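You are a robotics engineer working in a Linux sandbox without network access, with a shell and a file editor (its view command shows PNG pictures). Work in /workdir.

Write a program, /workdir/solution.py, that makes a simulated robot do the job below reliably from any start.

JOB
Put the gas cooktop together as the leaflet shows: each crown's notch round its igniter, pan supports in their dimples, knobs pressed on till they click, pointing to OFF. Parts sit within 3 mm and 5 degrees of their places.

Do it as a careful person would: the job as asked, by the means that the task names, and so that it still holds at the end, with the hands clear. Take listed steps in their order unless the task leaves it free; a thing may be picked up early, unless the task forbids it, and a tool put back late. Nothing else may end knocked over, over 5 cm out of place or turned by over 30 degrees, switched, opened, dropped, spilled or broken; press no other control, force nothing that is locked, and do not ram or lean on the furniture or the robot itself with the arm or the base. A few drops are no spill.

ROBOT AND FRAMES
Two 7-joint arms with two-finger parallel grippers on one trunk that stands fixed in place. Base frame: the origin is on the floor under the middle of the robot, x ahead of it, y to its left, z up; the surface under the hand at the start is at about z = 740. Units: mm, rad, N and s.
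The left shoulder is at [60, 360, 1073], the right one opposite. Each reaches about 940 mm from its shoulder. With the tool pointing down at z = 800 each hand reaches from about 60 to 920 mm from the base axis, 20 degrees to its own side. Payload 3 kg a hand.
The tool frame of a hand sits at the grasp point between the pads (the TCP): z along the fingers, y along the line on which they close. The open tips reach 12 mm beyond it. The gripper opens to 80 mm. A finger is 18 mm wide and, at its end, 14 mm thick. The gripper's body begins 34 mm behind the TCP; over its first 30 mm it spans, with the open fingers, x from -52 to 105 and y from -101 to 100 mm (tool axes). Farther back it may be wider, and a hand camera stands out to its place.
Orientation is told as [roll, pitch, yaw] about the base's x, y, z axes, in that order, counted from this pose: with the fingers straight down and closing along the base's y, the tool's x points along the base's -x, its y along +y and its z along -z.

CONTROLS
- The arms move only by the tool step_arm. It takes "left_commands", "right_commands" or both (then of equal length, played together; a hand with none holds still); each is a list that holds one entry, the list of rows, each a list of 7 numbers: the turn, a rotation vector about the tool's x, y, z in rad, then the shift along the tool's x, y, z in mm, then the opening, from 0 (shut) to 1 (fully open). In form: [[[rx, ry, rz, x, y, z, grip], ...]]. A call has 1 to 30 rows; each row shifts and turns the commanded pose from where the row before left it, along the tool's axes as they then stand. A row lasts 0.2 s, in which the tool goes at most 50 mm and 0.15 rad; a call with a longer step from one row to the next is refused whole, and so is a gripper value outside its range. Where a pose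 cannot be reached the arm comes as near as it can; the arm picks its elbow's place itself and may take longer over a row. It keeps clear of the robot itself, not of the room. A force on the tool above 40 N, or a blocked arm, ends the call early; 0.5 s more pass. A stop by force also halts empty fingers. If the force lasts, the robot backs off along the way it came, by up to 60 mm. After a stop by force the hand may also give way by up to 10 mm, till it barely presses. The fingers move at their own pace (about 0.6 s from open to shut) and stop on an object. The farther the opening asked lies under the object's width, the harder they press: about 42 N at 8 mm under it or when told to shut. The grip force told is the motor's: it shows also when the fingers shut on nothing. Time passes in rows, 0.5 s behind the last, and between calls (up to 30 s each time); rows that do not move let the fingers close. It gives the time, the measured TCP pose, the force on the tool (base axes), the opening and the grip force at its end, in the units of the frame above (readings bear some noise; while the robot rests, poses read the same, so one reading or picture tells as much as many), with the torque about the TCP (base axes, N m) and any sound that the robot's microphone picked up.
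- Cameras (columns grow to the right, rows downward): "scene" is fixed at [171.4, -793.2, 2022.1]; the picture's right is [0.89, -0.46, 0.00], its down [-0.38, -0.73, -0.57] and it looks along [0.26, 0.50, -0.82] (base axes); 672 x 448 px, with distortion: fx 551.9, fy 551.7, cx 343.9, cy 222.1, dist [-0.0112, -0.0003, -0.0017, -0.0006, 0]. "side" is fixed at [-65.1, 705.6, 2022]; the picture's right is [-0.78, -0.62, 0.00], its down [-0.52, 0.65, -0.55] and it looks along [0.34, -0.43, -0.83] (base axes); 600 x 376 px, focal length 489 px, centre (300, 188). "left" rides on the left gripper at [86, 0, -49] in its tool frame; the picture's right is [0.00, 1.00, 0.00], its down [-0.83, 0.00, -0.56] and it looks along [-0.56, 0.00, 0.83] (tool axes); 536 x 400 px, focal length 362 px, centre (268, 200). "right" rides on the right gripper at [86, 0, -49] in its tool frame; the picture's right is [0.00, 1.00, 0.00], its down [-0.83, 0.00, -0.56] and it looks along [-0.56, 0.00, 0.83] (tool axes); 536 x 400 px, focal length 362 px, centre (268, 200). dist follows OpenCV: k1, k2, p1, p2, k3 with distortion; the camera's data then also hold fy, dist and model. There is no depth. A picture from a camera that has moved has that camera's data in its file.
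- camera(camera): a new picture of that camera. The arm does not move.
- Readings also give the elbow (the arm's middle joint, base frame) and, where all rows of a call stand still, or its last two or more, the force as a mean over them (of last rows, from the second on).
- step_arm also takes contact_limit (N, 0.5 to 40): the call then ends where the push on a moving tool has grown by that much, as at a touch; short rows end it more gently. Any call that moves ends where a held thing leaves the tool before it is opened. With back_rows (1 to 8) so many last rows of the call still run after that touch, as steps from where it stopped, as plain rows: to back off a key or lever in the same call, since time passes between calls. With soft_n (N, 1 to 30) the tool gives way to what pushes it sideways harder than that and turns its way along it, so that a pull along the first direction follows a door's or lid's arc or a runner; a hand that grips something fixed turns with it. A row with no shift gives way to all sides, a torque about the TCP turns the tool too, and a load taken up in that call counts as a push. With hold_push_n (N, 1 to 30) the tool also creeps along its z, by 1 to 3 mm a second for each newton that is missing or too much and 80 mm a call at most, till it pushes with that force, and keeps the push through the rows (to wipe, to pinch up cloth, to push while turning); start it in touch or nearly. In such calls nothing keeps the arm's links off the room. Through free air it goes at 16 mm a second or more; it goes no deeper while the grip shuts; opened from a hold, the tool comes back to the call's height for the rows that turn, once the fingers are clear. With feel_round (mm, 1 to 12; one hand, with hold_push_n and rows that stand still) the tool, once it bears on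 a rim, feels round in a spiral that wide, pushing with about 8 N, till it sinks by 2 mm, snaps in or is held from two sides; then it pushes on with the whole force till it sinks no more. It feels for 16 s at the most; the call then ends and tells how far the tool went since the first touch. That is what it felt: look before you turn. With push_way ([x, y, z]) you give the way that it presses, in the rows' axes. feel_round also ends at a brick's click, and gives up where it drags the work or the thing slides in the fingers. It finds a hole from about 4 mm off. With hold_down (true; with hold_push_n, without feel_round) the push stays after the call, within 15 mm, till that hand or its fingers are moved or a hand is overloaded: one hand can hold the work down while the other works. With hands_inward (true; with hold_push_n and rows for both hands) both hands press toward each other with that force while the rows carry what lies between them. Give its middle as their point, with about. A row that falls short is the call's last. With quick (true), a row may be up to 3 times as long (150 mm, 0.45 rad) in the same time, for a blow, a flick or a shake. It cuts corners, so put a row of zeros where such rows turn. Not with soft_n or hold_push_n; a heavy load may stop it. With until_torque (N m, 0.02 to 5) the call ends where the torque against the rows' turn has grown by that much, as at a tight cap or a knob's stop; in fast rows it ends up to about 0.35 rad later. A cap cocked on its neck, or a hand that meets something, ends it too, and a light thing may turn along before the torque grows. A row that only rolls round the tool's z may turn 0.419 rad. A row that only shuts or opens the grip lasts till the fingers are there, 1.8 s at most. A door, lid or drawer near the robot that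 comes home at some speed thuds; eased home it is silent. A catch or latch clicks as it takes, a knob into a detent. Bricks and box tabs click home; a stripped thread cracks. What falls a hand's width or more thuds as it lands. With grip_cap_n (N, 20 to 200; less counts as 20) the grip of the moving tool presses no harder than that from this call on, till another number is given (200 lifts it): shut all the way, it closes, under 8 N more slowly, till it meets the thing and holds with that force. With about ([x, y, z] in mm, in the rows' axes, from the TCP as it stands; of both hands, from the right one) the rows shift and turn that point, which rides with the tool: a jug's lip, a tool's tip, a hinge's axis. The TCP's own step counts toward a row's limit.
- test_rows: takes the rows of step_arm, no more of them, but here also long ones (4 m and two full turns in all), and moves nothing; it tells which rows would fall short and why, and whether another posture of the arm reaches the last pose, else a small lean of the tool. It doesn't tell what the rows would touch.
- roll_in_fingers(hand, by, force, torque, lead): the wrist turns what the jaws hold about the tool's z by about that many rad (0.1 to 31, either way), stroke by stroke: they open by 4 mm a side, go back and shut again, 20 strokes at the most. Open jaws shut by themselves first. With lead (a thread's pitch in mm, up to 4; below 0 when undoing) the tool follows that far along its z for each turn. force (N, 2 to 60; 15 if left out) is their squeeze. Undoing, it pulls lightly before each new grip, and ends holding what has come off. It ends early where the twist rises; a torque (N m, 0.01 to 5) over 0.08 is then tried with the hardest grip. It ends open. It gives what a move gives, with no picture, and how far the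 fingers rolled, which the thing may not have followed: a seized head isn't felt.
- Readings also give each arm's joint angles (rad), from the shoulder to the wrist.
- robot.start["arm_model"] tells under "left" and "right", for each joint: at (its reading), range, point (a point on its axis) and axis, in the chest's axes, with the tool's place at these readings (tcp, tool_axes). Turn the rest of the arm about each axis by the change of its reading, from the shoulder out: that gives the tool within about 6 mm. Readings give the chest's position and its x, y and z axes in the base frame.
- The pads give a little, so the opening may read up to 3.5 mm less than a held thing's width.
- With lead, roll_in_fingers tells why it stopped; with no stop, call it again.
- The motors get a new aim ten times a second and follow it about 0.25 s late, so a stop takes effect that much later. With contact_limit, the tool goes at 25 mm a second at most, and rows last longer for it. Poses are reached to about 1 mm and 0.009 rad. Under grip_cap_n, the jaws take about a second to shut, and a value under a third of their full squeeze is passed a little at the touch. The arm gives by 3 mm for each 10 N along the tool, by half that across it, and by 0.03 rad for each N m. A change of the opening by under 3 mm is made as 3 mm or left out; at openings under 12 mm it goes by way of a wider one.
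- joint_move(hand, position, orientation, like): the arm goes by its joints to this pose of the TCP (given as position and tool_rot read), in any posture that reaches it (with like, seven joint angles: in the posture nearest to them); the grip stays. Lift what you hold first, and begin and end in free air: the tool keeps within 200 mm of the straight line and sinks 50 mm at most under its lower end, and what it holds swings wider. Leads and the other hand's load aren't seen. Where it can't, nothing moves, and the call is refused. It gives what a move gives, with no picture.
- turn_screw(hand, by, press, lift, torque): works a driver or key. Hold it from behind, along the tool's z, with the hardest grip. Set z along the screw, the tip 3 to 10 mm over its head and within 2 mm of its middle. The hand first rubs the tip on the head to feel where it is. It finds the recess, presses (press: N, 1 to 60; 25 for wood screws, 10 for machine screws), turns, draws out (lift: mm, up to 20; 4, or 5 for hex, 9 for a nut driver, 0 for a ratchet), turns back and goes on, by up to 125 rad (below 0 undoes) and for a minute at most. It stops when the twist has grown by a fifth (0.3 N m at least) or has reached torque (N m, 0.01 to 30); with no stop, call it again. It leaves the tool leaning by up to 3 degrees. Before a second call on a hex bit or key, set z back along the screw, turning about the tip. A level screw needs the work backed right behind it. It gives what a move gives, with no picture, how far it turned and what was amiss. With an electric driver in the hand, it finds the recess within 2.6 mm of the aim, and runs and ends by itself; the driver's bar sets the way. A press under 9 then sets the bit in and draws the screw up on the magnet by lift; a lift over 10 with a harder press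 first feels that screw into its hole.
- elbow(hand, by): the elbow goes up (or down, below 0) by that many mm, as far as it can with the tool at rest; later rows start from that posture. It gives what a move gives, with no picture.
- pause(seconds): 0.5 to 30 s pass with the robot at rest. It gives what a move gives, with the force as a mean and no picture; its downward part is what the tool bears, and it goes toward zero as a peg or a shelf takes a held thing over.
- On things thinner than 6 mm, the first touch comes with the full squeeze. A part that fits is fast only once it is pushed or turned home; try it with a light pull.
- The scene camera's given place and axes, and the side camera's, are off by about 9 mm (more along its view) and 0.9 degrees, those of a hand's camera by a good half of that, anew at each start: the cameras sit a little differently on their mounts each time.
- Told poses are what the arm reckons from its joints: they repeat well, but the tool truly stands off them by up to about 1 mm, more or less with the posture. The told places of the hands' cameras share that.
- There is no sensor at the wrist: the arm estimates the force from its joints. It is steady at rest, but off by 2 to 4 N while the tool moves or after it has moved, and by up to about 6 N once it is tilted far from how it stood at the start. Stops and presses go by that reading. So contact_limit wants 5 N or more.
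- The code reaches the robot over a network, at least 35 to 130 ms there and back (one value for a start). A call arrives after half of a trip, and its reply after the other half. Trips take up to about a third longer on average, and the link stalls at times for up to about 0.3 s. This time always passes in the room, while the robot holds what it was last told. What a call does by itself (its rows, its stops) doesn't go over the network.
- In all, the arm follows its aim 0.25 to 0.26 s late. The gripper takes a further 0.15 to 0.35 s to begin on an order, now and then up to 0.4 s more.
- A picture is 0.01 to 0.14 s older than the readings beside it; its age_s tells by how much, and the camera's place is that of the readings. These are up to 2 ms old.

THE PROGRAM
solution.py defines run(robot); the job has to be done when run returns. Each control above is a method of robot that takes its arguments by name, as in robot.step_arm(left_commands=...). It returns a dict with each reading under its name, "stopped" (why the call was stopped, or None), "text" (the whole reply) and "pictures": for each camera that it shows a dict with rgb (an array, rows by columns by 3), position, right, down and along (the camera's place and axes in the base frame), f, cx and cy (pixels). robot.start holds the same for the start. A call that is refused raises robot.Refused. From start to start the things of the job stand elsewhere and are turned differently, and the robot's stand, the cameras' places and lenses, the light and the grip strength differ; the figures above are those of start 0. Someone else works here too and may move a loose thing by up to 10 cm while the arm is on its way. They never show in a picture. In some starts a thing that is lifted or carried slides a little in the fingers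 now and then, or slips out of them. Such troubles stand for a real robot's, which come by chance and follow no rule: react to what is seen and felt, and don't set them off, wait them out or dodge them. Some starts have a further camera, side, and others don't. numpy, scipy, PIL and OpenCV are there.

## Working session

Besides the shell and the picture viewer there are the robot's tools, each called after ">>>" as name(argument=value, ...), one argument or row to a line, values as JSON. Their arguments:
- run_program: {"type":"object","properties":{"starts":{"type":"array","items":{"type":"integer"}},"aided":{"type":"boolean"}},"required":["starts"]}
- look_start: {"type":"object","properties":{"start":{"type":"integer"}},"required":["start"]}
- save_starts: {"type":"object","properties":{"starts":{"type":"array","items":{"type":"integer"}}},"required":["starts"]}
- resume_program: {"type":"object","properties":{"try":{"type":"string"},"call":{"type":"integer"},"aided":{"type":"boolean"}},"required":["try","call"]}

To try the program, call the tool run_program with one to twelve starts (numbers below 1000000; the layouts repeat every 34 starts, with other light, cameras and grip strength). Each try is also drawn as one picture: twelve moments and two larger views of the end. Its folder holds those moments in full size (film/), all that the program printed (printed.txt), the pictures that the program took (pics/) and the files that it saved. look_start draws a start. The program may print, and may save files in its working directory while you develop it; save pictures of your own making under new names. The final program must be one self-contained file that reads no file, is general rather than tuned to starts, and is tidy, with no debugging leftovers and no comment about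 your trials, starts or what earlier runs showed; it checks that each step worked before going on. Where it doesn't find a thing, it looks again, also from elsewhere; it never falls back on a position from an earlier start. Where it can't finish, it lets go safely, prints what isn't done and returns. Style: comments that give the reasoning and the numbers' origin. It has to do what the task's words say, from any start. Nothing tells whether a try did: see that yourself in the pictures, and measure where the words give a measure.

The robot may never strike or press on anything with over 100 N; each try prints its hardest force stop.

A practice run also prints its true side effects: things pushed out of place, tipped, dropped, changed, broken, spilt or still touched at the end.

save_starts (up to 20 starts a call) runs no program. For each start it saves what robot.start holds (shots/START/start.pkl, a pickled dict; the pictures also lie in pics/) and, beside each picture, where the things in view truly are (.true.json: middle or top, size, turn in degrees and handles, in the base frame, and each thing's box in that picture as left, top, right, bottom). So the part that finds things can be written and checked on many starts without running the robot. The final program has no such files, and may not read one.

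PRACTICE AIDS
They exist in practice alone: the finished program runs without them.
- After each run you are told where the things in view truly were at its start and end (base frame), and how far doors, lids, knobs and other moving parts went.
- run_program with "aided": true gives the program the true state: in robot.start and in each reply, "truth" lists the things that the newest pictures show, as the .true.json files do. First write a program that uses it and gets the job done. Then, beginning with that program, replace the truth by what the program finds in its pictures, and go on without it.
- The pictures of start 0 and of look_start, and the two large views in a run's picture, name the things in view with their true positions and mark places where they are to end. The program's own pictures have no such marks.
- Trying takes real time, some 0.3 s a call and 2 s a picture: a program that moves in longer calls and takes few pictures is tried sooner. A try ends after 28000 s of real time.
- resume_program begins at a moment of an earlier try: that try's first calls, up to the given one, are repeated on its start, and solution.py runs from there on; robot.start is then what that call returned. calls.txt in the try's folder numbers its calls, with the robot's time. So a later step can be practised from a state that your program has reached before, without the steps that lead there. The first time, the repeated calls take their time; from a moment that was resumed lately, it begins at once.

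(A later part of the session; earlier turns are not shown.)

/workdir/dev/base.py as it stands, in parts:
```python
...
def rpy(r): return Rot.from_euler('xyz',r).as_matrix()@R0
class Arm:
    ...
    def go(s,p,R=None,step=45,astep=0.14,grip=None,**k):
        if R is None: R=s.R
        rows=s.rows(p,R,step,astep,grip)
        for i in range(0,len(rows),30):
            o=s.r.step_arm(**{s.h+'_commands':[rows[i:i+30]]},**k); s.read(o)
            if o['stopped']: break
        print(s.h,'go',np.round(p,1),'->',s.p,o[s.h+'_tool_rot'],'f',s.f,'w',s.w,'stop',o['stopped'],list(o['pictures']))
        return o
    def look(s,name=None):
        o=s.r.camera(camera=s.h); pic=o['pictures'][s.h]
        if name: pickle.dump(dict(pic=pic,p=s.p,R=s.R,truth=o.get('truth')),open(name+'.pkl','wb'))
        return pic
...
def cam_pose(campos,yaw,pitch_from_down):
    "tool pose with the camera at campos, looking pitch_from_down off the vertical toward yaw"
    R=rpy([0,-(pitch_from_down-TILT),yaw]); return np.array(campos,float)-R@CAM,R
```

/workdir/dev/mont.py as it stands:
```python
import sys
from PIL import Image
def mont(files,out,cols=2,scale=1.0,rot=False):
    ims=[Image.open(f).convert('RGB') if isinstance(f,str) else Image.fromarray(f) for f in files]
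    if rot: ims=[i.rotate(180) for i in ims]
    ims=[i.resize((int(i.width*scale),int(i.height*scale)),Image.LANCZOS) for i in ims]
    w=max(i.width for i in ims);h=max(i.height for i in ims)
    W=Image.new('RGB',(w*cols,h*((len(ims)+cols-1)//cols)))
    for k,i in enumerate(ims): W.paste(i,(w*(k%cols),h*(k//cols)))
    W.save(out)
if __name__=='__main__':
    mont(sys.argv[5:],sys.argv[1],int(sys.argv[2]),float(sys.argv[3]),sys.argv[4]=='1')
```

View /workdir/runs/003_start1/film.png

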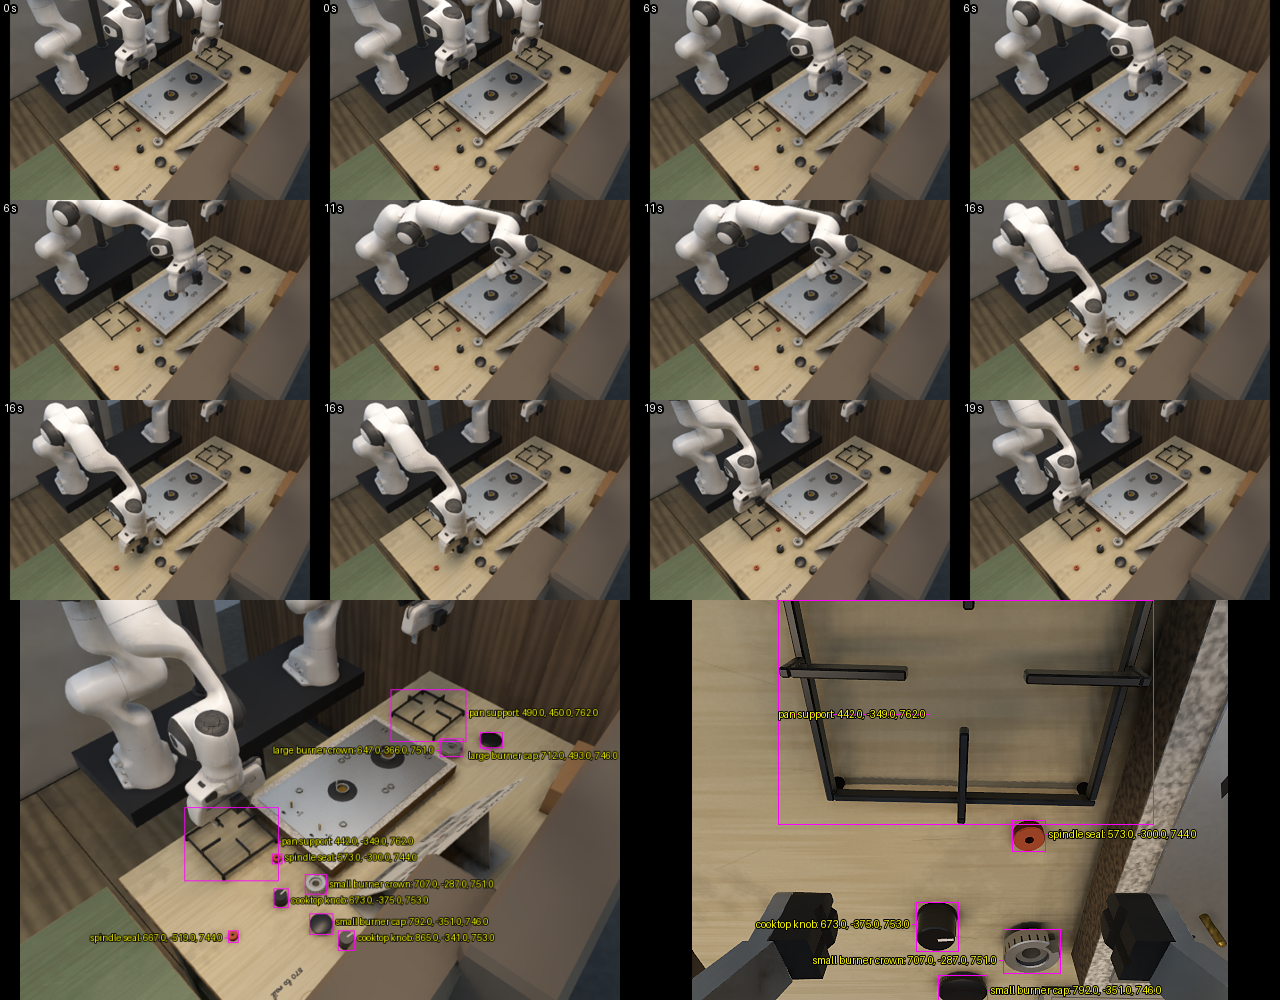

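```bash
cd /workdir; python3 - <<'E'
import pickle, numpy as np, sys
sys.path.insert(0,'dev')
from base import *
from mont import mont
ims=[]
for s in range(34):
    d=pickle.load(open(f'shots/{s}/start.pkl','rb'))
    l=''
    for h in ('left','right'):
        p=d['pictures'][h]; R=rpy(d[h+'_tool_rot'])
        l+=f" {h} {p['rgb'].shape} f{p['f']} {p['cx']} {p['cy']} {p.get('dist')} {np.round(R.T@(p['position']-d[h+'_position']),1)} {np.round(R.T@p['along'],3)}"
    if s<8 or s%6==0: print(s,l)
    ims.append(d['pictures']['right']['rgb'])
mont(ims[:30],'v/a.png',6,0.62,True)
E
```

```text
0  left (400, 536, 3) f361.9 268.0 200.0 None [ 85.9  -0.1 -49.8] [-0.563 -0.     0.826] right (400, 536, 3) f361.9 268.0 200.0 None [ 85.4  -1.2 -49. ] [-0.563 -0.001  0.826]
1  left (400, 536, 3) f361.9 268.0 200.0 None [ 86.    0.2 -49.6] [-0.563 -0.     0.826] right (400, 536, 3) f361.9 268.0 200.0 None [ 84.9   0.5 -48.8] [-0.563 -0.     0.826]
2  left (400, 536, 3) f361.9 268.0 200.0 None [ 86.    0.3 -49.7] [-0.563 -0.001  0.827] right (400, 536, 3) f361.9 268.0 200.0 None [ 86.5   0.6 -48.8] [-0.563 -0.     0.826]
3  left (400, 536, 3) f361.9 268.0 200.0 None [ 85.9   0.2 -49.3] [-0.562 -0.001  0.827] right (400, 536, 3) f361.9 268.0 200.0 None [ 85.9  -1.3 -49. ] [-0.562 -0.     0.827]
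4  left (400, 536, 3) f361.9 268.0 200.0 None [ 85.9   0.2 -49.6] [-0.564 -0.001  0.826] right (400, 536, 3) f361.9 268.0 200.0 None [ 86.6   1.4 -49.1] [-0.563 -0.002  0.826]
5  left (400, 536, 3) f361.9 268.0 200.0 None [ 85.8   0.  -49.5] [-0.563  0.     0.826] right (400, 536, 3) f361.9 268.0 200.0 None [ 85.2   0.9 -48.7] [-0.563  0.     0.826]
6  left (400, 536, 3) f361.9 268.0 200.0 None [ 85.8  -0.  -49.7] [-0.561 -0.     0.828] right (400, 536, 3) f361.9 268.0 200.0 None [ 84.9  -0.5 -48.9] [-0.562  0.001  0.827]
7  left (400, 536, 3) f361.9 268.0 200.0 None [ 86.4   0.1 -49.7] [-0.563  0.002  0.827] right (400, 536, 3) f361.9 268.0 200.0 None [ 86.8   0.3 -49.5] [-0.562  0.002  0.827]
12  left (400, 536, 3) f361.9 268.0 200.0 None [ 86.    0.1 -49.9] [-0.562  0.     0.827] right (400, 536, 3) f361.9 268.0 200.0 None [ 85.4   0.5 -48.9] [-0.561  0.001  0.827]
18  left (400, 536, 3) f361.9 268.0 200.0 None [ 86.1   0.1 -49.7] [-0.562 -0.001  0.827] right (400, 536, 3) f361.9 268.0 200.0 None [ 87.2  -0.3 -49.1] [-0.562 -0.001  0.827]
24  left (400, 536, 3) f361.9 268.0 200.0 None [ 86.    0.2 -49.7] [-0.563 -0.002  0.827] right (400, 536, 3) f361.9 268.0 200.0 None [ 85.1   1.  -49.1] [-0.562 -0.001  0.827]
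30  left (400, 536, 3) f361.9 268.0 200.0 None [ 85.8   0.2 -49.4] [-0.563  0.001  0.827] right (400, 536, 3) f361.9 268.0 200.0 None [ 86.2   0.9 -49.1] [-0.563  0.002  0.826]
```

View /workdir/v/a.png

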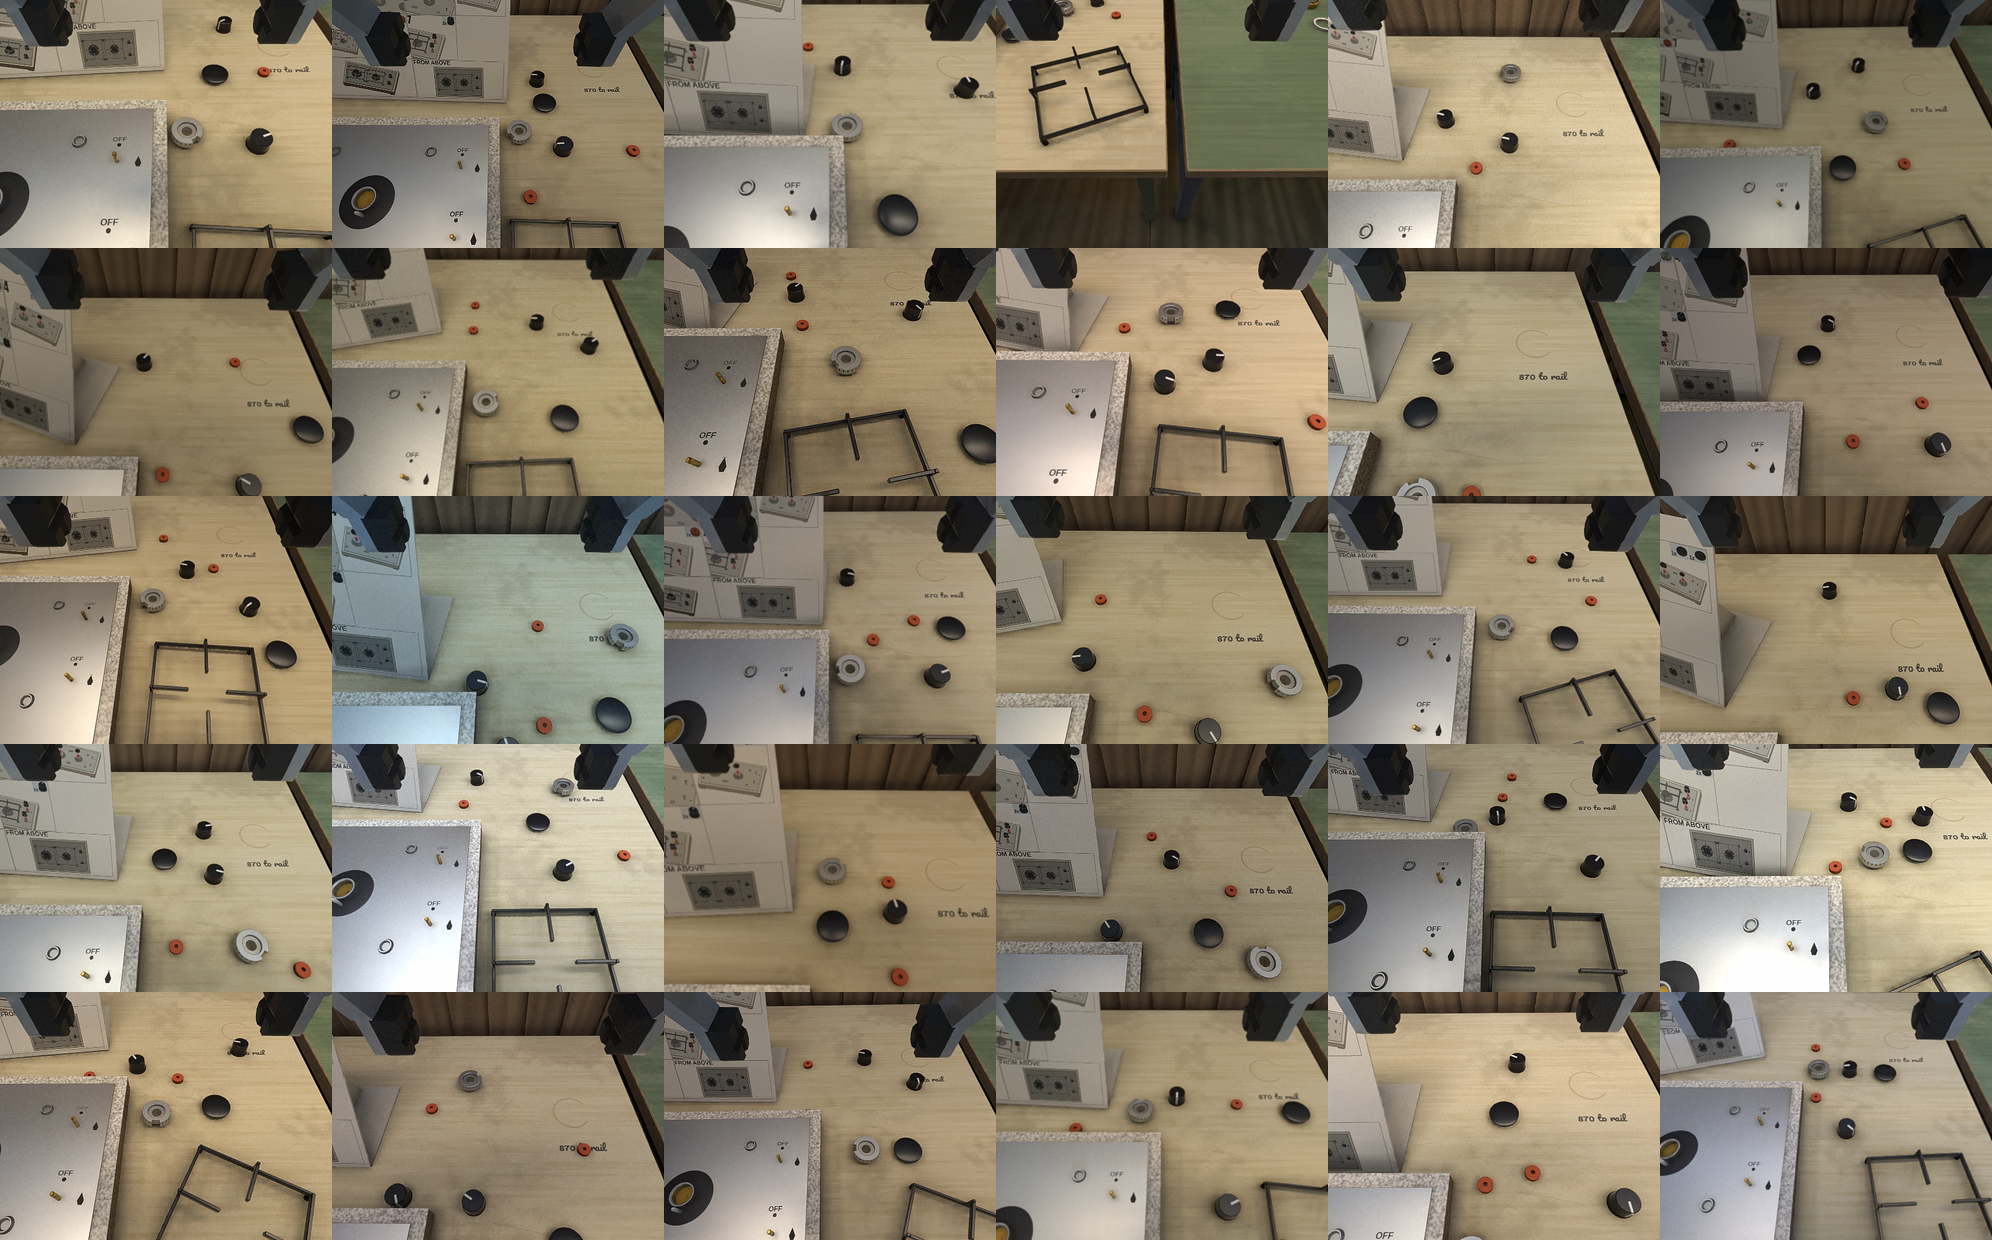

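```bash
cd /workdir; cat dev/base.py > solution.py; cat >> solution.py <<'E'
def aim(target,dist,yaw,tilt,up=0):
    "camera looks at target from dist, tilt from the vertical"
    yaw=np.radians(yaw);tilt=np.radians(tilt)
    d=np.array([np.sin(tilt)*np.cos(yaw),np.sin(tilt)*np.sin(yaw),-np.cos(tilt)])
    return cam_pose(np.array(target,float)-dist*d,yaw,tilt+np.radians(up))
def run(robot):
    L=Arm(robot,'left'); Rr=Arm(robot,'right')
    L.go([400,480,1050]); n=[0]
    def view(A,*a,**k):
        A.go(*aim(*a,**k)); A.look('v%02d'%n[0]); n[0]+=1
    z=785
    for t,d,yaw,tilt in [([560,-50,z],330,0,10),([560,-50,z],330,60,25),([560,-120,z],250,100,25),([560,-120,z],250,-70,25),([560,-120,z],250,0,34),
        ([560,-180,z],200,0,0),([560,-180,z],200,40,34),([560,-180,z],200,-40,34),([560,-50,z],200,0,0),([560,60,z],300,30,15),([560,120,z],250,60,34),([560,120,z],200,30,10)]:
        view(Rr,t,d,yaw,tilt,up=5)
    for t,d,yaw,tilt in [([558,-50,z+10],130,0,65),([558,-50,z+10],130,80,65),([510,-195,z+10],110,70,65),([610,-195,z+10],110,0,65),([510,-195,z+10],110,0,65),([510,-195,z+10],110,-40,60)]:
        Rr.go(Rr.p+[0,0,60]); p,R=aim(t,d,yaw,tilt,up=12); Rr.go(p+[0,0,60],R)
        view(Rr,t,d,yaw,tilt,up=12)
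    Rr.go(Rr.p+[0,0,80]); 
    Rr.go([450,-349,1000],rpy([0,0,0]))
    for t,d,yaw,tilt in [([442,-349,760],330,0,5),([442,-349,760],300,0,40),([442,-349,760],300,-45,40),([442,-349,760],220,-60,65)]:
        view(Rr,t,d,yaw,tilt,up=8)
    Rr.go([450,-349,1000],rpy([0,0,0]))
    L.go([550,300,1050])
    for t,d,yaw,tilt in [([560,100,z],330,0,10),([560,50,z],330,-60,25),([560,130,z],250,-100,25),([560,130,z],250,70,25),([560,130,z],200,0,0),([560,130,z],200,0,34)]:
        view(L,t,d,yaw,tilt,up=5)
    for t,d,yaw,tilt in [([562,130,z+10],130,0,65),([562,130,z+10],130,-80,65)]:
        L.go(L.p+[0,0,60]); p,R=aim(t,d,yaw,tilt,up=12); L.go(p+[0,0,60],R)
        view(L,t,d,yaw,tilt,up=12)
    L.go(L.p+[0,0,80])
    L.go([647,366,950],rpy([0,0,0]))
    for t,d,yaw,tilt in [([647,366,755],180,0,0),([647,366,755],150,30,34),([712,493,750],150,30,34)]:
        view(L,t,d,yaw,tilt,up=5)
    L.go(L.p+[0,0,80])
E
```

```text
(no output)
```

>>> run_program(
  starts=[1],
)

```text
start 1: the program ran to its end; ended at 107 s after 90 calls; force stops 0; side effects: none; picture: runs/005_start1/film.png
truly, at the start (base frame, mm): large burner crown middle [647.0, 366.0, 751.0], turned 107.0 degrees; large burner cap middle [712.0, 493.0, 746.0], turned 80.0 degrees; pan support middle [490.0, 450.0, 762.0], turned -88.0 degrees; spindle seal middle [667.0, -519.0, 744.0], turned 164.0 degrees; small burner crown middle [707.0, -287.0, 751.0], turned -140.0 degrees; small burner cap middle [792.0, -351.0, 746.0], turned 173.0 degrees; pan support middle [442.0, -349.0, 762.0], turned 178.0 degrees; spindle seal middle [573.0, -300.0, 744.0], turned 50.0 degrees; cooktop knob middle [865.0, -341.0, 753.0], turned -7.0 degrees; cooktop knob middle [673.0, -375.0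, 753.0], turned 4.0 degrees; leaflet middle [897.0, -56.0, 873.0], turned -92.0 degrees
truly, at the end (base frame, mm): large burner crown middle [647.0, 366.0, 751.0], turned 107.0 degrees; large burner cap middle [712.0, 493.0, 746.0], turned 80.0 degrees; pan support middle [490.0, 450.0, 762.0], turned -88.0 degrees; spindle seal middle [667.0, -519.0, 744.0], turned 164.0 degrees; small burner crown middle [707.0, -287.0, 751.0], turned -140.0 degrees; small burner cap middle [792.0, -351.0, 746.0], turned 173.0 degrees; pan support middle [442.0, -349.0, 762.0], turned 178.0 degrees; spindle seal middle [573.0, -300.0, 744.0], turned 50.0 degrees; cooktop knob middle [865.0, -341.0, 753.0], turned -7.0 degrees; cooktop knob middle [673.0, -375.0, 753.0], turned 4.0 degrees; burner carton middle [1055.0, 470.0, 790.0], turned -81.0 degrees
ne []
right go [ 372.9 -279.9  962.6] -> [ 372.9 -279.5  962.2] [-0.003, -0.243, -0.79] f [1.9 0.1 1. ] w 80.0 stop None []
right go [ 391.2 -261.   868.6] -> [ 382.7 -270.5  914.7] [-0.017, -0.455, -0.911] f [ 0.8 -0.9  0.7] w 80.0 stop None []
right go [ 450 -349 1000] -> [ 449.7 -348.4 1000.1] [0.002, 0.003, 0.001] f [ 1.9 -0.9  1.4] w 80.0 stop None []
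left go [ 550  300 1050] -> [ 550.6  302.1 1048.7] [0.0, 0.002, 0.002] f [-0.2 -0.6 -0.4] w 80.0 stop None []
left go [ 567.7  100.  1035.4] -> [ 567.4   98.9 1036.3] [0.002, 0.339, 0.0] f [-1.7  0.  -0.2] w 80.0 stop None []
left go [ 531.3   99.7 1028.8] -> [ 531.7   99.7 1028.3] [0.003, 0.068, -1.051] f [-1.   0.1 -0.9] w 80.0 stop None []
left go [564.1 153.2 956.3] -> [563.3 153.2 955.4] [-0.007, 0.073, -1.744] f [-0.2 -0.7  1.2] w 80.0 stop None []
left go [551.9 107.9 956.3] -> [552.1 107.5 957. ] [-0.007, 0.072, 1.224] f [1.  0.1 0.6] w 80.0 stop None []
left go [611.1 130.  900.2] -> [611.5 130.1 900.2] [0.0, 0.513, -0.005] f [-0.9  1.4  1.9] w 80.0 stop None []
left go [537.9 130.  909.1] -> [537.8 130.  908.9] [0.002, -0.089, 0.004] f [ 1.1 -0.8 -2.3] w 80.0 stop None []
left go [537.8 130.  968.9] -> [537.5 130.5 969.1] [0.002, -0.085, 0.003] f [ 1.5  0.2 -0.5] w 80.0 stop None []
left go [540.6 130.  932.3] -> [541.  129.8 931.9] [-0.002, -0.745, 0.001] f [-0.7  0.   0.8] w 80.0 stop None []
left go [540.6 130.  872.3] -> [539.9 129.6 872.3] [-0.002, -0.747, 0.001] f [0.  0.7 0.3] w 80.0 stop None []
left go [539.9 129.6 932.3] -> [540.8 129.9 932.2] [-0.002, -0.742, 0.0] f [-1.8 -0.9 -0.4] w 80.0 stop None []
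left go [558.3 151.1 932.3] -> [558.3 151.4 933.4] [0.002, -0.745, -1.396] f [ 1.   2.  -0.5] w 80.0 stop None []
left go [558.3 151.1 872.3] -> [558.1 149.8 871.4] [0.002, -0.747, -1.394] f [-0.6  1.5  0. ] w 80.0 stop None []
left go [558.1 149.8 951.4] -> [557.8 150.2 952. ] [0.002, -0.742, -1.393] f [-1.7  2.8  0.7] w 80.0 stop None []
left go [647 366 950] -> [648.2 365.  949.2] [-0.005, 0.003, 0.002] f [-0.4  0.5 -0.5] w 80.0 stop None []
left go [698.1 366.  850.2] -> [698.6 366.7 850.8] [-0.005, 0.509, -0.005] f [ 0.6 -0.2  0.2] w 80.0 stop None []
left go [652.1 368.9 837.6] -> [651.8 368.3 836.3] [0.006, -0.087, 0.524] f [-1.1  1.  -1.6] w 80.0 stop None []
left go [717.1 495.9 832.6] -> [717.9 495.8 832.7] [0.0, -0.082, 0.516] f [-0.2 -0.2 -0.3] w 80.0 stop None []
left go [717.9 495.8 912.7] -> [717.5 496.6 912.6] [0.0, -0.085, 0.519] f [-0.5  0.9 -2.3] w 80.0 stop None []
```

```bash
cd /workdir; cat > dev/ld.py <<'E'
import pickle,glob,sys,numpy as np
sys.path.insert(0,'/workdir/dev')
from base import *
from mont import mont
def load(run,pat='v*'): return [pickle.load(open(f,'rb')) for f in sorted(glob.glob(f'/workdir/runs/{run}/{pat}.pkl'))]
E
python3 - <<'E'
import sys; sys.path.insert(0,'dev')
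from ld import *
V=load('005_start1')
for i,v in enumerate(V):
    p=v['pic'];R=v['R'];C=np.c_[p['right'],p['down'],p['along']]
    print(i,np.round(R.T@(p['position']-v['p']),1),np.round(Rot.from_matrix(R.T@C).as_rotvec(),4))
mont([v['pic']['rgb'] for v in V[12:18]]+[v['pic']['rgb'] for v in V[28:30]]+[V[21]['pic']['rgb']],'v/a.png',3,1.25,True)
mont([v['pic']['rgb'] for v in V[:12]],'v/b.png',4,0.93,True)
E
```

```text
0 [ 85.2   0.3 -49.3] [-0.4679 -0.4691  1.5191]
1 [ 84.9  -0.3 -49.3] [-0.4689 -0.4687  1.5189]
2 [ 85.6  -0.9 -49.1] [-0.4662 -0.468   1.5197]
3 [ 86.2   0.6 -48.8] [-0.4686 -0.4679  1.5191]
4 [ 85.2   0.5 -48.9] [-0.4674 -0.4684  1.5189]
5 [ 85.2   0.9 -49.1] [-0.4682 -0.469   1.5178]
6 [ 85.2  -0.1 -48.9] [-0.4683 -0.4678  1.5197]
7 [ 85.6   0.7 -49. ] [-0.4682 -0.4666  1.5202]
8 [ 85.    0.9 -49.4] [-0.4668 -0.4681  1.5185]
9 [ 85.1   0.1 -49.2] [-0.4679 -0.4677  1.5195]
10 [ 84.9  -0.6 -49.2] [-0.4668 -0.4682  1.5191]
11 [ 84.7  -0.3 -49.3] [-0.4677 -0.4677  1.5177]
12 [ 84.9   0.4 -48.4] [-0.4684 -0.4666  1.5189]
13 [ 85.3  -0.6 -48.2] [-0.4695 -0.4685  1.5191]
14 [ 85.2  -0.8 -48.4] [-0.468  -0.4671  1.5184]
15 [ 85.2   0.3 -48.3] [-0.4671 -0.4666  1.5192]
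16 [ 85.1   0.8 -48.5] [-0.4671 -0.4666  1.52  ]
17 [ 85.7   0.9 -48.8] [-0.4688 -0.4687  1.5197]
18 [ 85.2   0.8 -49.2] [-0.4674 -0.4688  1.5189]
19 [ 85.2   0.4 -48.9] [-0.4682 -0.4669  1.5182]
20 [ 85.5   1.  -48.8] [-0.466  -0.4674  1.5197]
21 [ 85.8   1.  -48.7] [-0.4681 -0.467   1.5185]
22 [ 86.1  -0.1 -49.6] [-0.4669 -0.4675  1.5202]
23 [ 86.    0.3 -49.5] [-0.4677 -0.467   1.5194]
24 [ 86.3   0.1 -49.2] [-0.4678 -0.4668  1.5171]
25 [ 85.9  -0.1 -49.7] [-0.4678 -0.4691  1.5202]
26 [ 86.3  -0.1 -49.5] [-0.4681 -0.4674  1.5182]
27 [ 85.7   0.2 -49.5] [-0.4671 -0.4677  1.5193]
28 [ 85.4  -0.1 -49.2] [-0.4691 -0.4657  1.5194]
29 [ 85.5   0.3 -49.5] [-0.4667 -0.4666  1.5203]
30 [ 85.8  -0.4 -49. ] [-0.4676 -0.4673  1.5196]
31 [ 85.7  -0.1 -49.6] [-0.4677 -0.4676  1.5193]
32 [ 85.8  -0.5 -49.9] [-0.4683 -0.4681  1.518 ]
```

View /workdir/v/a.png

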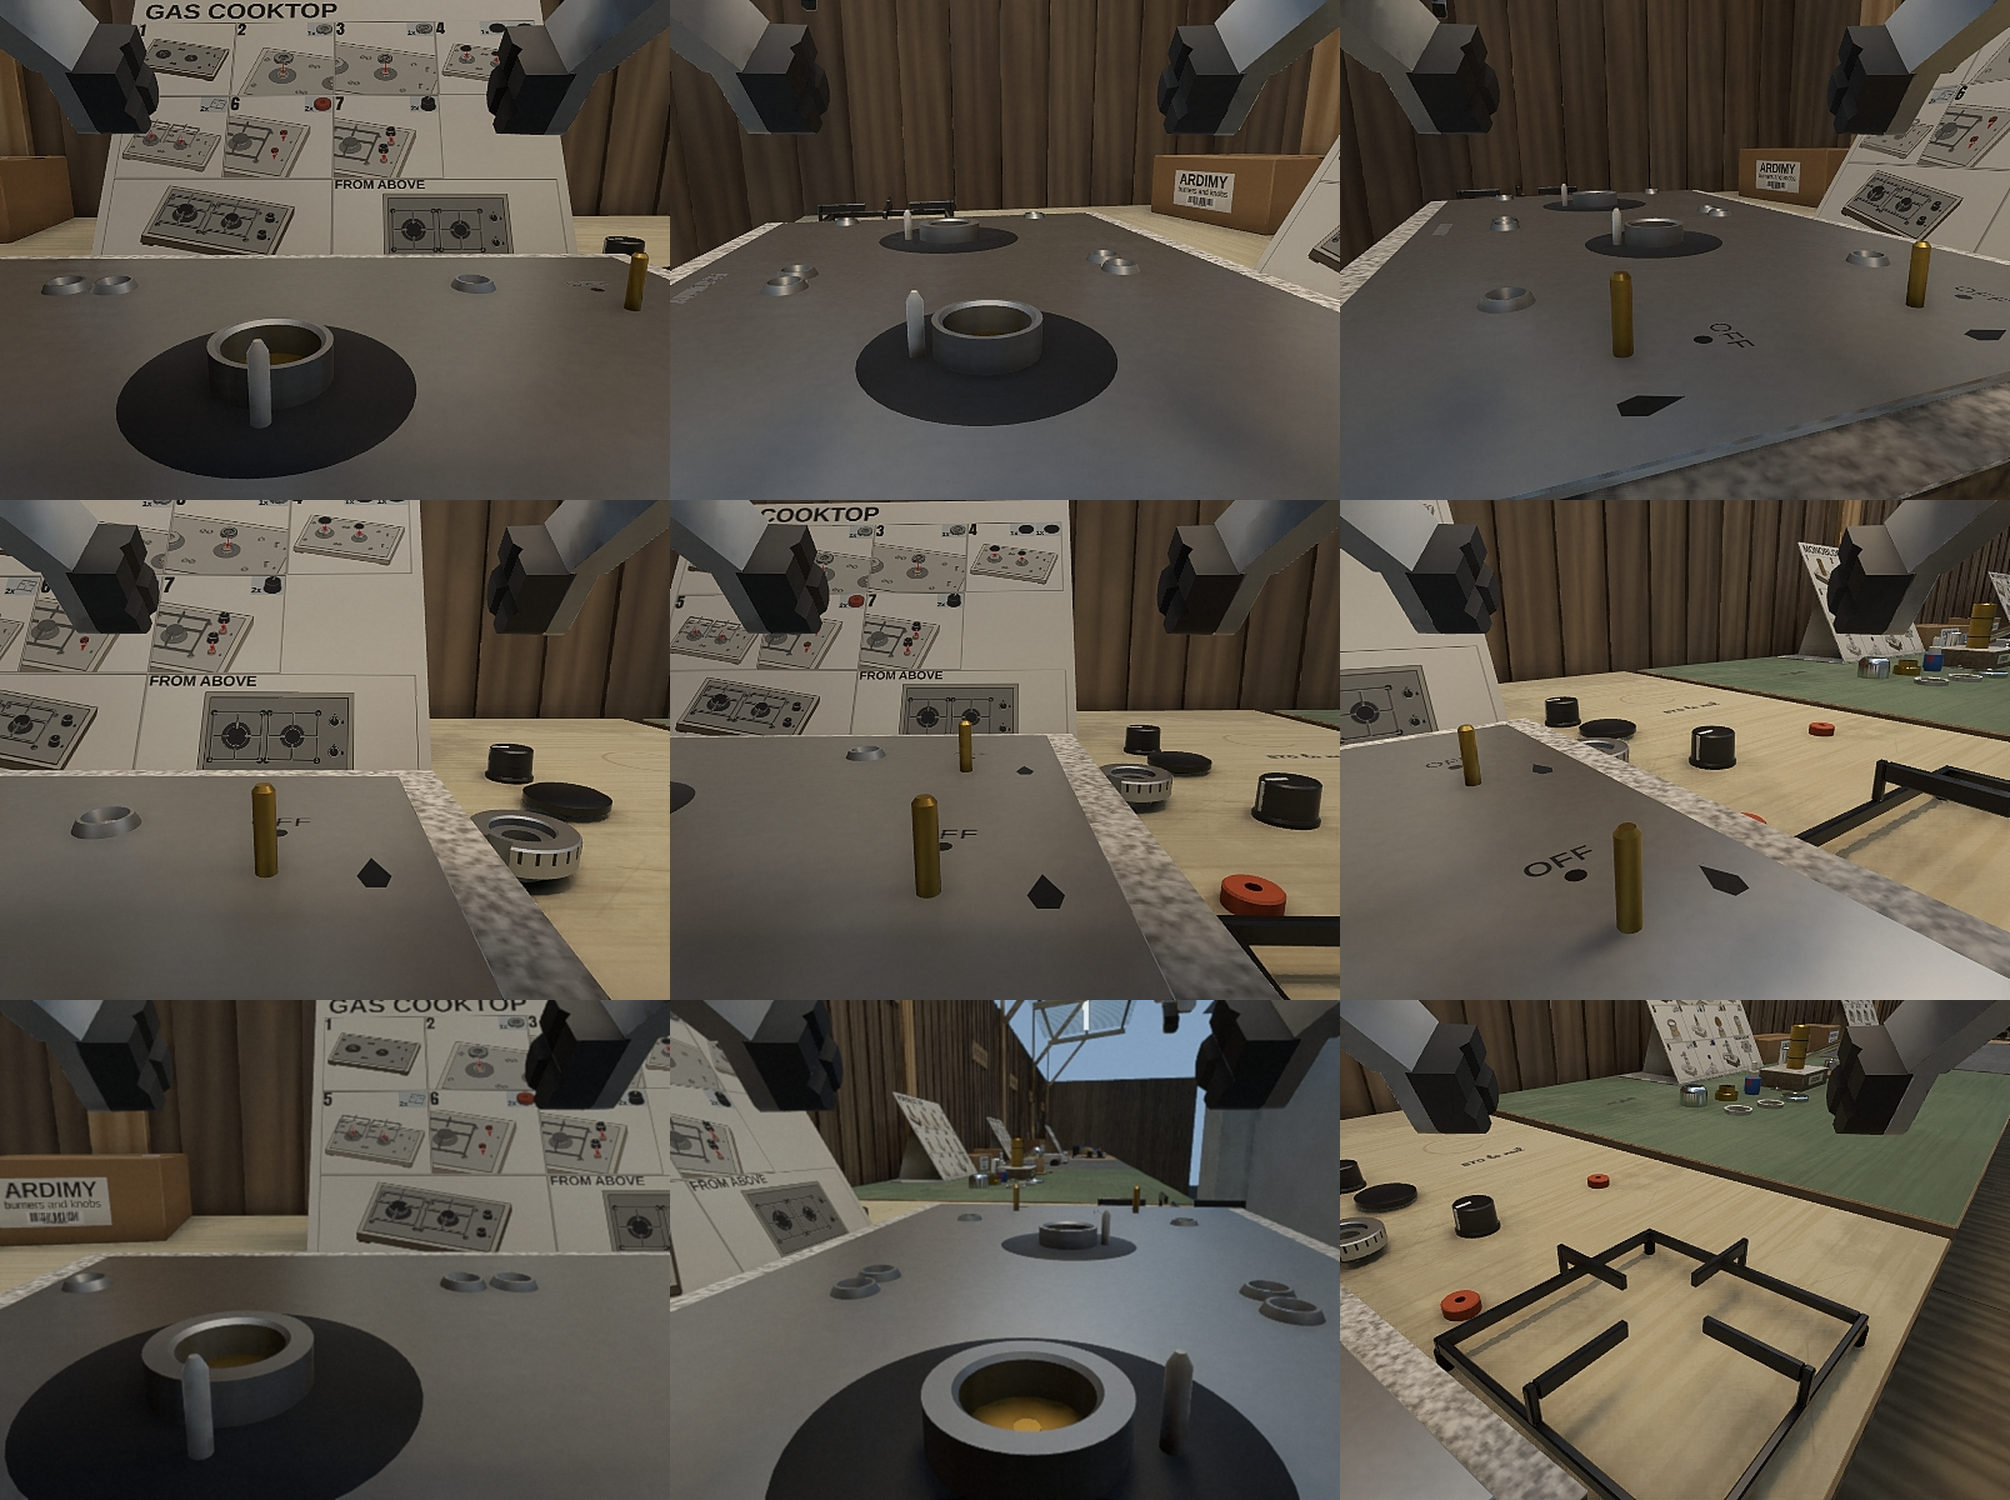

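View /workdir/v/b.png

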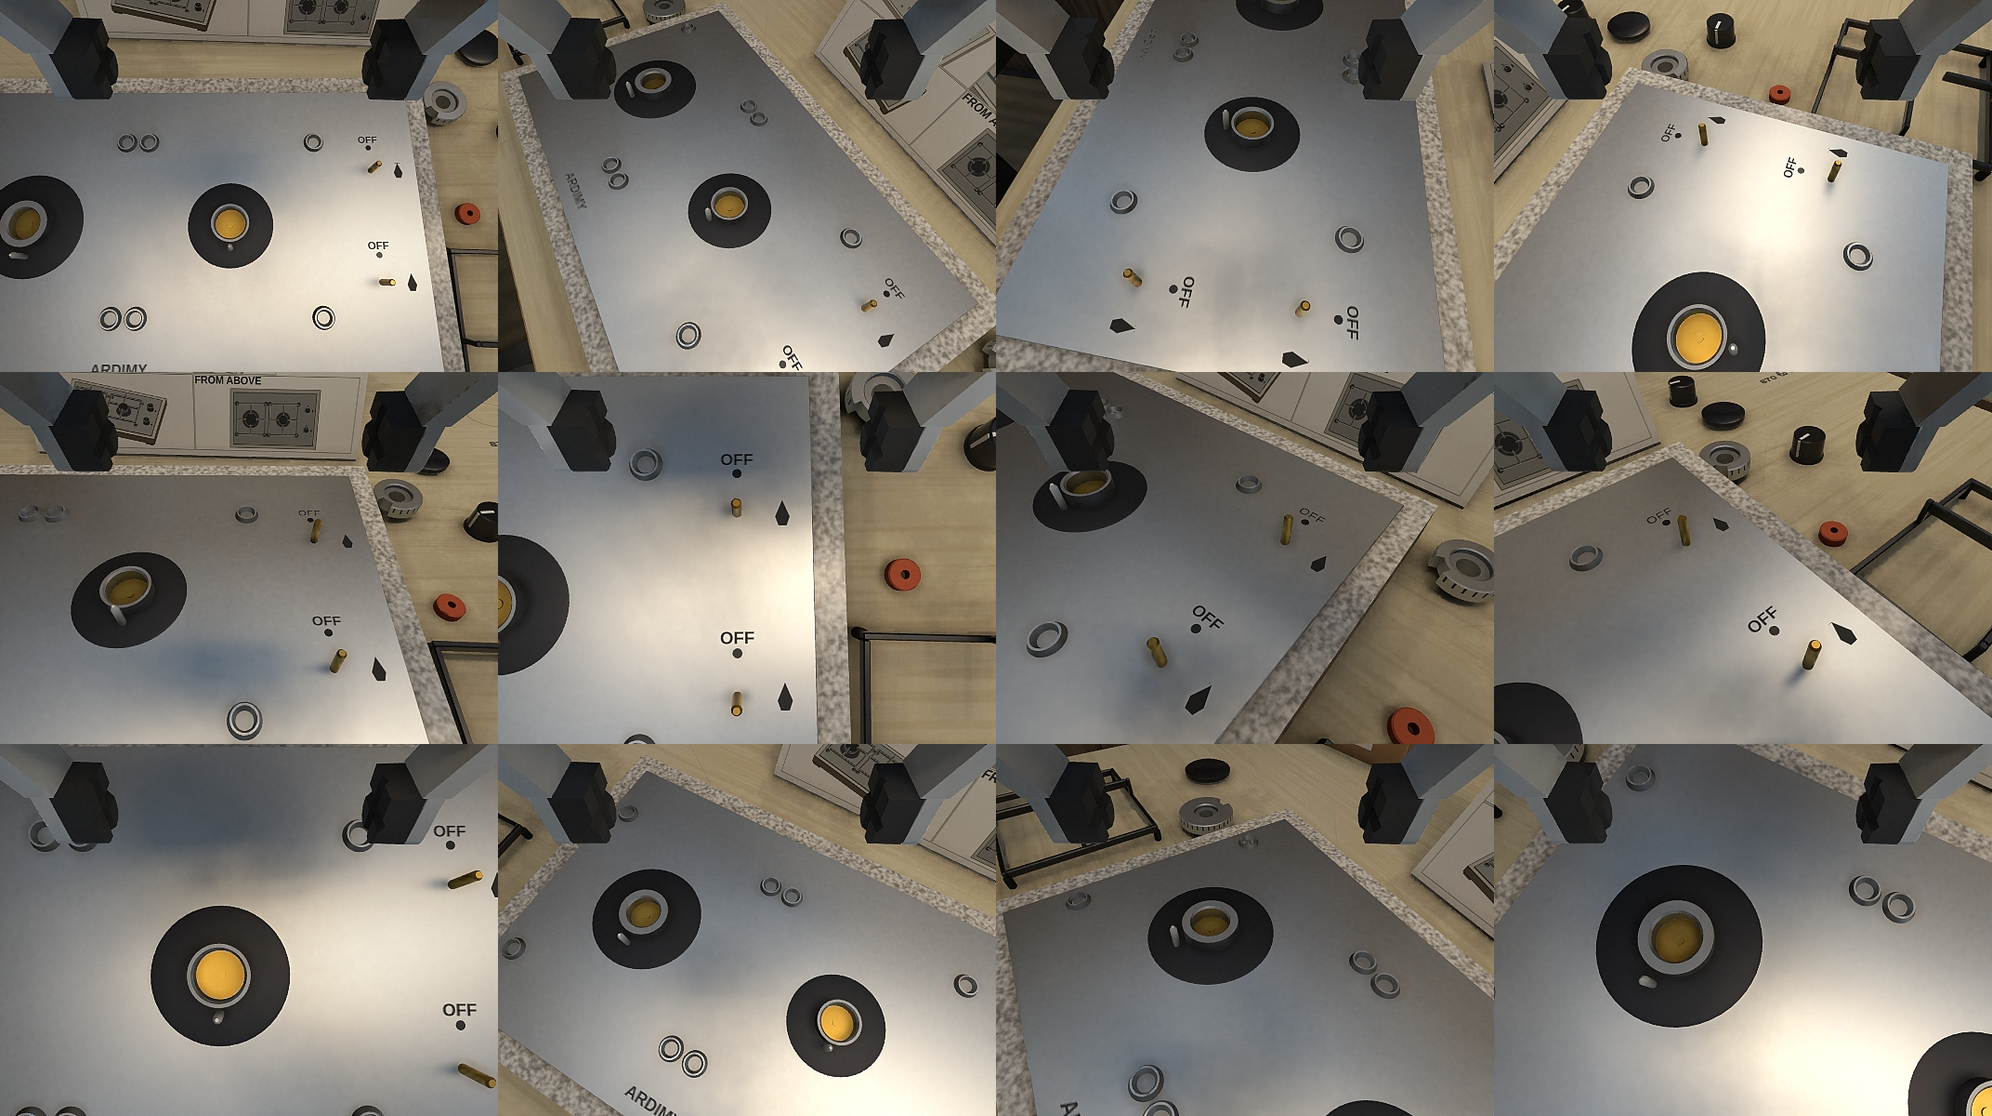

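```bash
cd /workdir; cat > dev/geo.py <<'E'
import numpy as np, cv2
from scipy.spatial.transform import Rotation as Rot
from scipy.ndimage import map_coordinates, gaussian_filter1d
from scipy.optimize import least_squares
class Cam:
    def __init__(s,C,p,f,cx,cy): s.C,s.p,s.f,s.cx,s.cy=C,np.array(p,float),f,cx-.5,cy-.5
    def proj(s,P):
        q=(np.asarray(P,float)-s.p)@s.C
        return np.stack([s.cx+s.f*q[...,0]/q[...,2],s.cy+s.f*q[...,1]/q[...,2]],-1)
    def back(s,uv,z):
        uv=np.asarray(uv,float); d=np.stack([(uv[...,0]-s.cx)/s.f,(uv[...,1]-s.cy)/s.f,np.ones(uv.shape[:-1])],-1)@s.C.T
        return s.p+d*((z-s.p[2])/d[...,2])[...,None]
CT=Rot.from_rotvec([-0.4678,-0.4678,1.5191]).as_matrix()
def cam_of(v,x=np.zeros(6),mode='cam'):
    p=v['pic']
    if mode=='cam':
        C=np.c_[p['right'],p['down'],p['along']]; U,_,W=np.linalg.svd(C); C=U@W; pos=p['position']
    else:
        C=v['R']@CT; pos=v['p']+v['R']@np.array([85.7,0,-49.2])
    return Cam(C@Rot.from_rotvec(x[3:]*0.01).as_matrix(),pos+C@x[:3],p['f'],p['cx'],p['cy'])
def rz(a): return Rot.from_rotvec([0,0,a]).as_matrix()
def ortho(v,cam,z,c,half,res=0.25,yaw=0):
    "top view: up = +x, left = +y"
    n=(np.array(half)*2/res).astype(int)
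    X,Y=np.meshgrid(half[0]-(np.arange(n[0])+.5)*res,half[1]-(np.arange(n[1])+.5)*res,indexing='ij')
    P=np.stack([X,Y,0*X],-1)@rz(yaw).T+[c[0],c[1],z]
    uv=cam.proj(P).astype(np.float32)
    return cv2.remap(v['pic']['rgb'],uv[...,0],uv[...,1],cv2.INTER_CUBIC)
def edges(g,uv,nrm,w,pol):
    t=np.arange(-w,w+.01,.25); S=uv[:,None]+nrm[:,None]*t[None,:,None]
    ok=(S[...,0].min(1)>1)&(S[...,0].max(1)<g.shape[1]-2)&(S[...,1].min(1)>1)&(S[...,1].max(1)<g.shape[0]-2)
    pr=map_coordinates(g,[S[...,1],S[...,0]],order=1,mode='nearest')
    d=gaussian_filter1d(pr,2.5,axis=1,order=1,mode='nearest')*4
    d=d*pol[:,None] if np.ndim(pol) else (np.abs(d) if pol==0 else d*pol)
    k=d.argmax(1); ok&=(k>0)&(k<len(t)-1); k=np.clip(k,1,len(t)-2); i=np.arange(len(k))
    a,b,c=d[i,k-1],d[i,k],d[i,k+1]
    off=t[k]+.25*.5*(a-c)/np.minimum(a-2*b+c,-1e-9)
    return uv+nrm*off[:,None],b,ok
E
python3 - <<'E'
import sys; sys.path.insert(0,'dev')
from ld import *; from geo import *
V=load('005_start1')
for i in (0,4,1,9):
    v=V[i]; cam=cam_of(v); g=v['pic']['rgb'].mean(2)
    m=(cv2.GaussianBlur(g,(0,0),1)<60).astype(np.uint8)
    cs,_=cv2.findContours(m,cv2.RETR_EXTERNAL,cv2.CHAIN_APPROX_NONE)
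    for c in cs:
        if len(c)>100:
            for z in (780,790):
                P=cam.back(c[:,0],z)[:,:2].astype(np.float32); (x,y),r=cv2.minEnclosingCircle(P)
                if cv2.contourArea(P)>.9*np.pi*r*r: print(i,z,round(x,1),round(y,1),round(r,1))
v=V[0]; a=ortho(v,cam_of(v),785,[560,-50],[170,250],0.5)
v=V[22]; b=ortho(v,cam_of(v),785,[560,100],[170,250],0.5)
mont([b,a],'v/a.png',2)
E
```

```text
0 780 552.7 -30.2 41.3
0 790 551.2 -30.8 40.1
4 780 556.7 -30.4 41.8
4 790 550.3 -34.6 39.9
1 780 551.0 162.0 51.2
1 790 549.0 151.1 49.5
1 780 551.8 -33.4 41.1
1 790 549.9 -37.9 39.8
9 780 551.1 162.7 50.7
9 790 549.2 157.9 49.0
```

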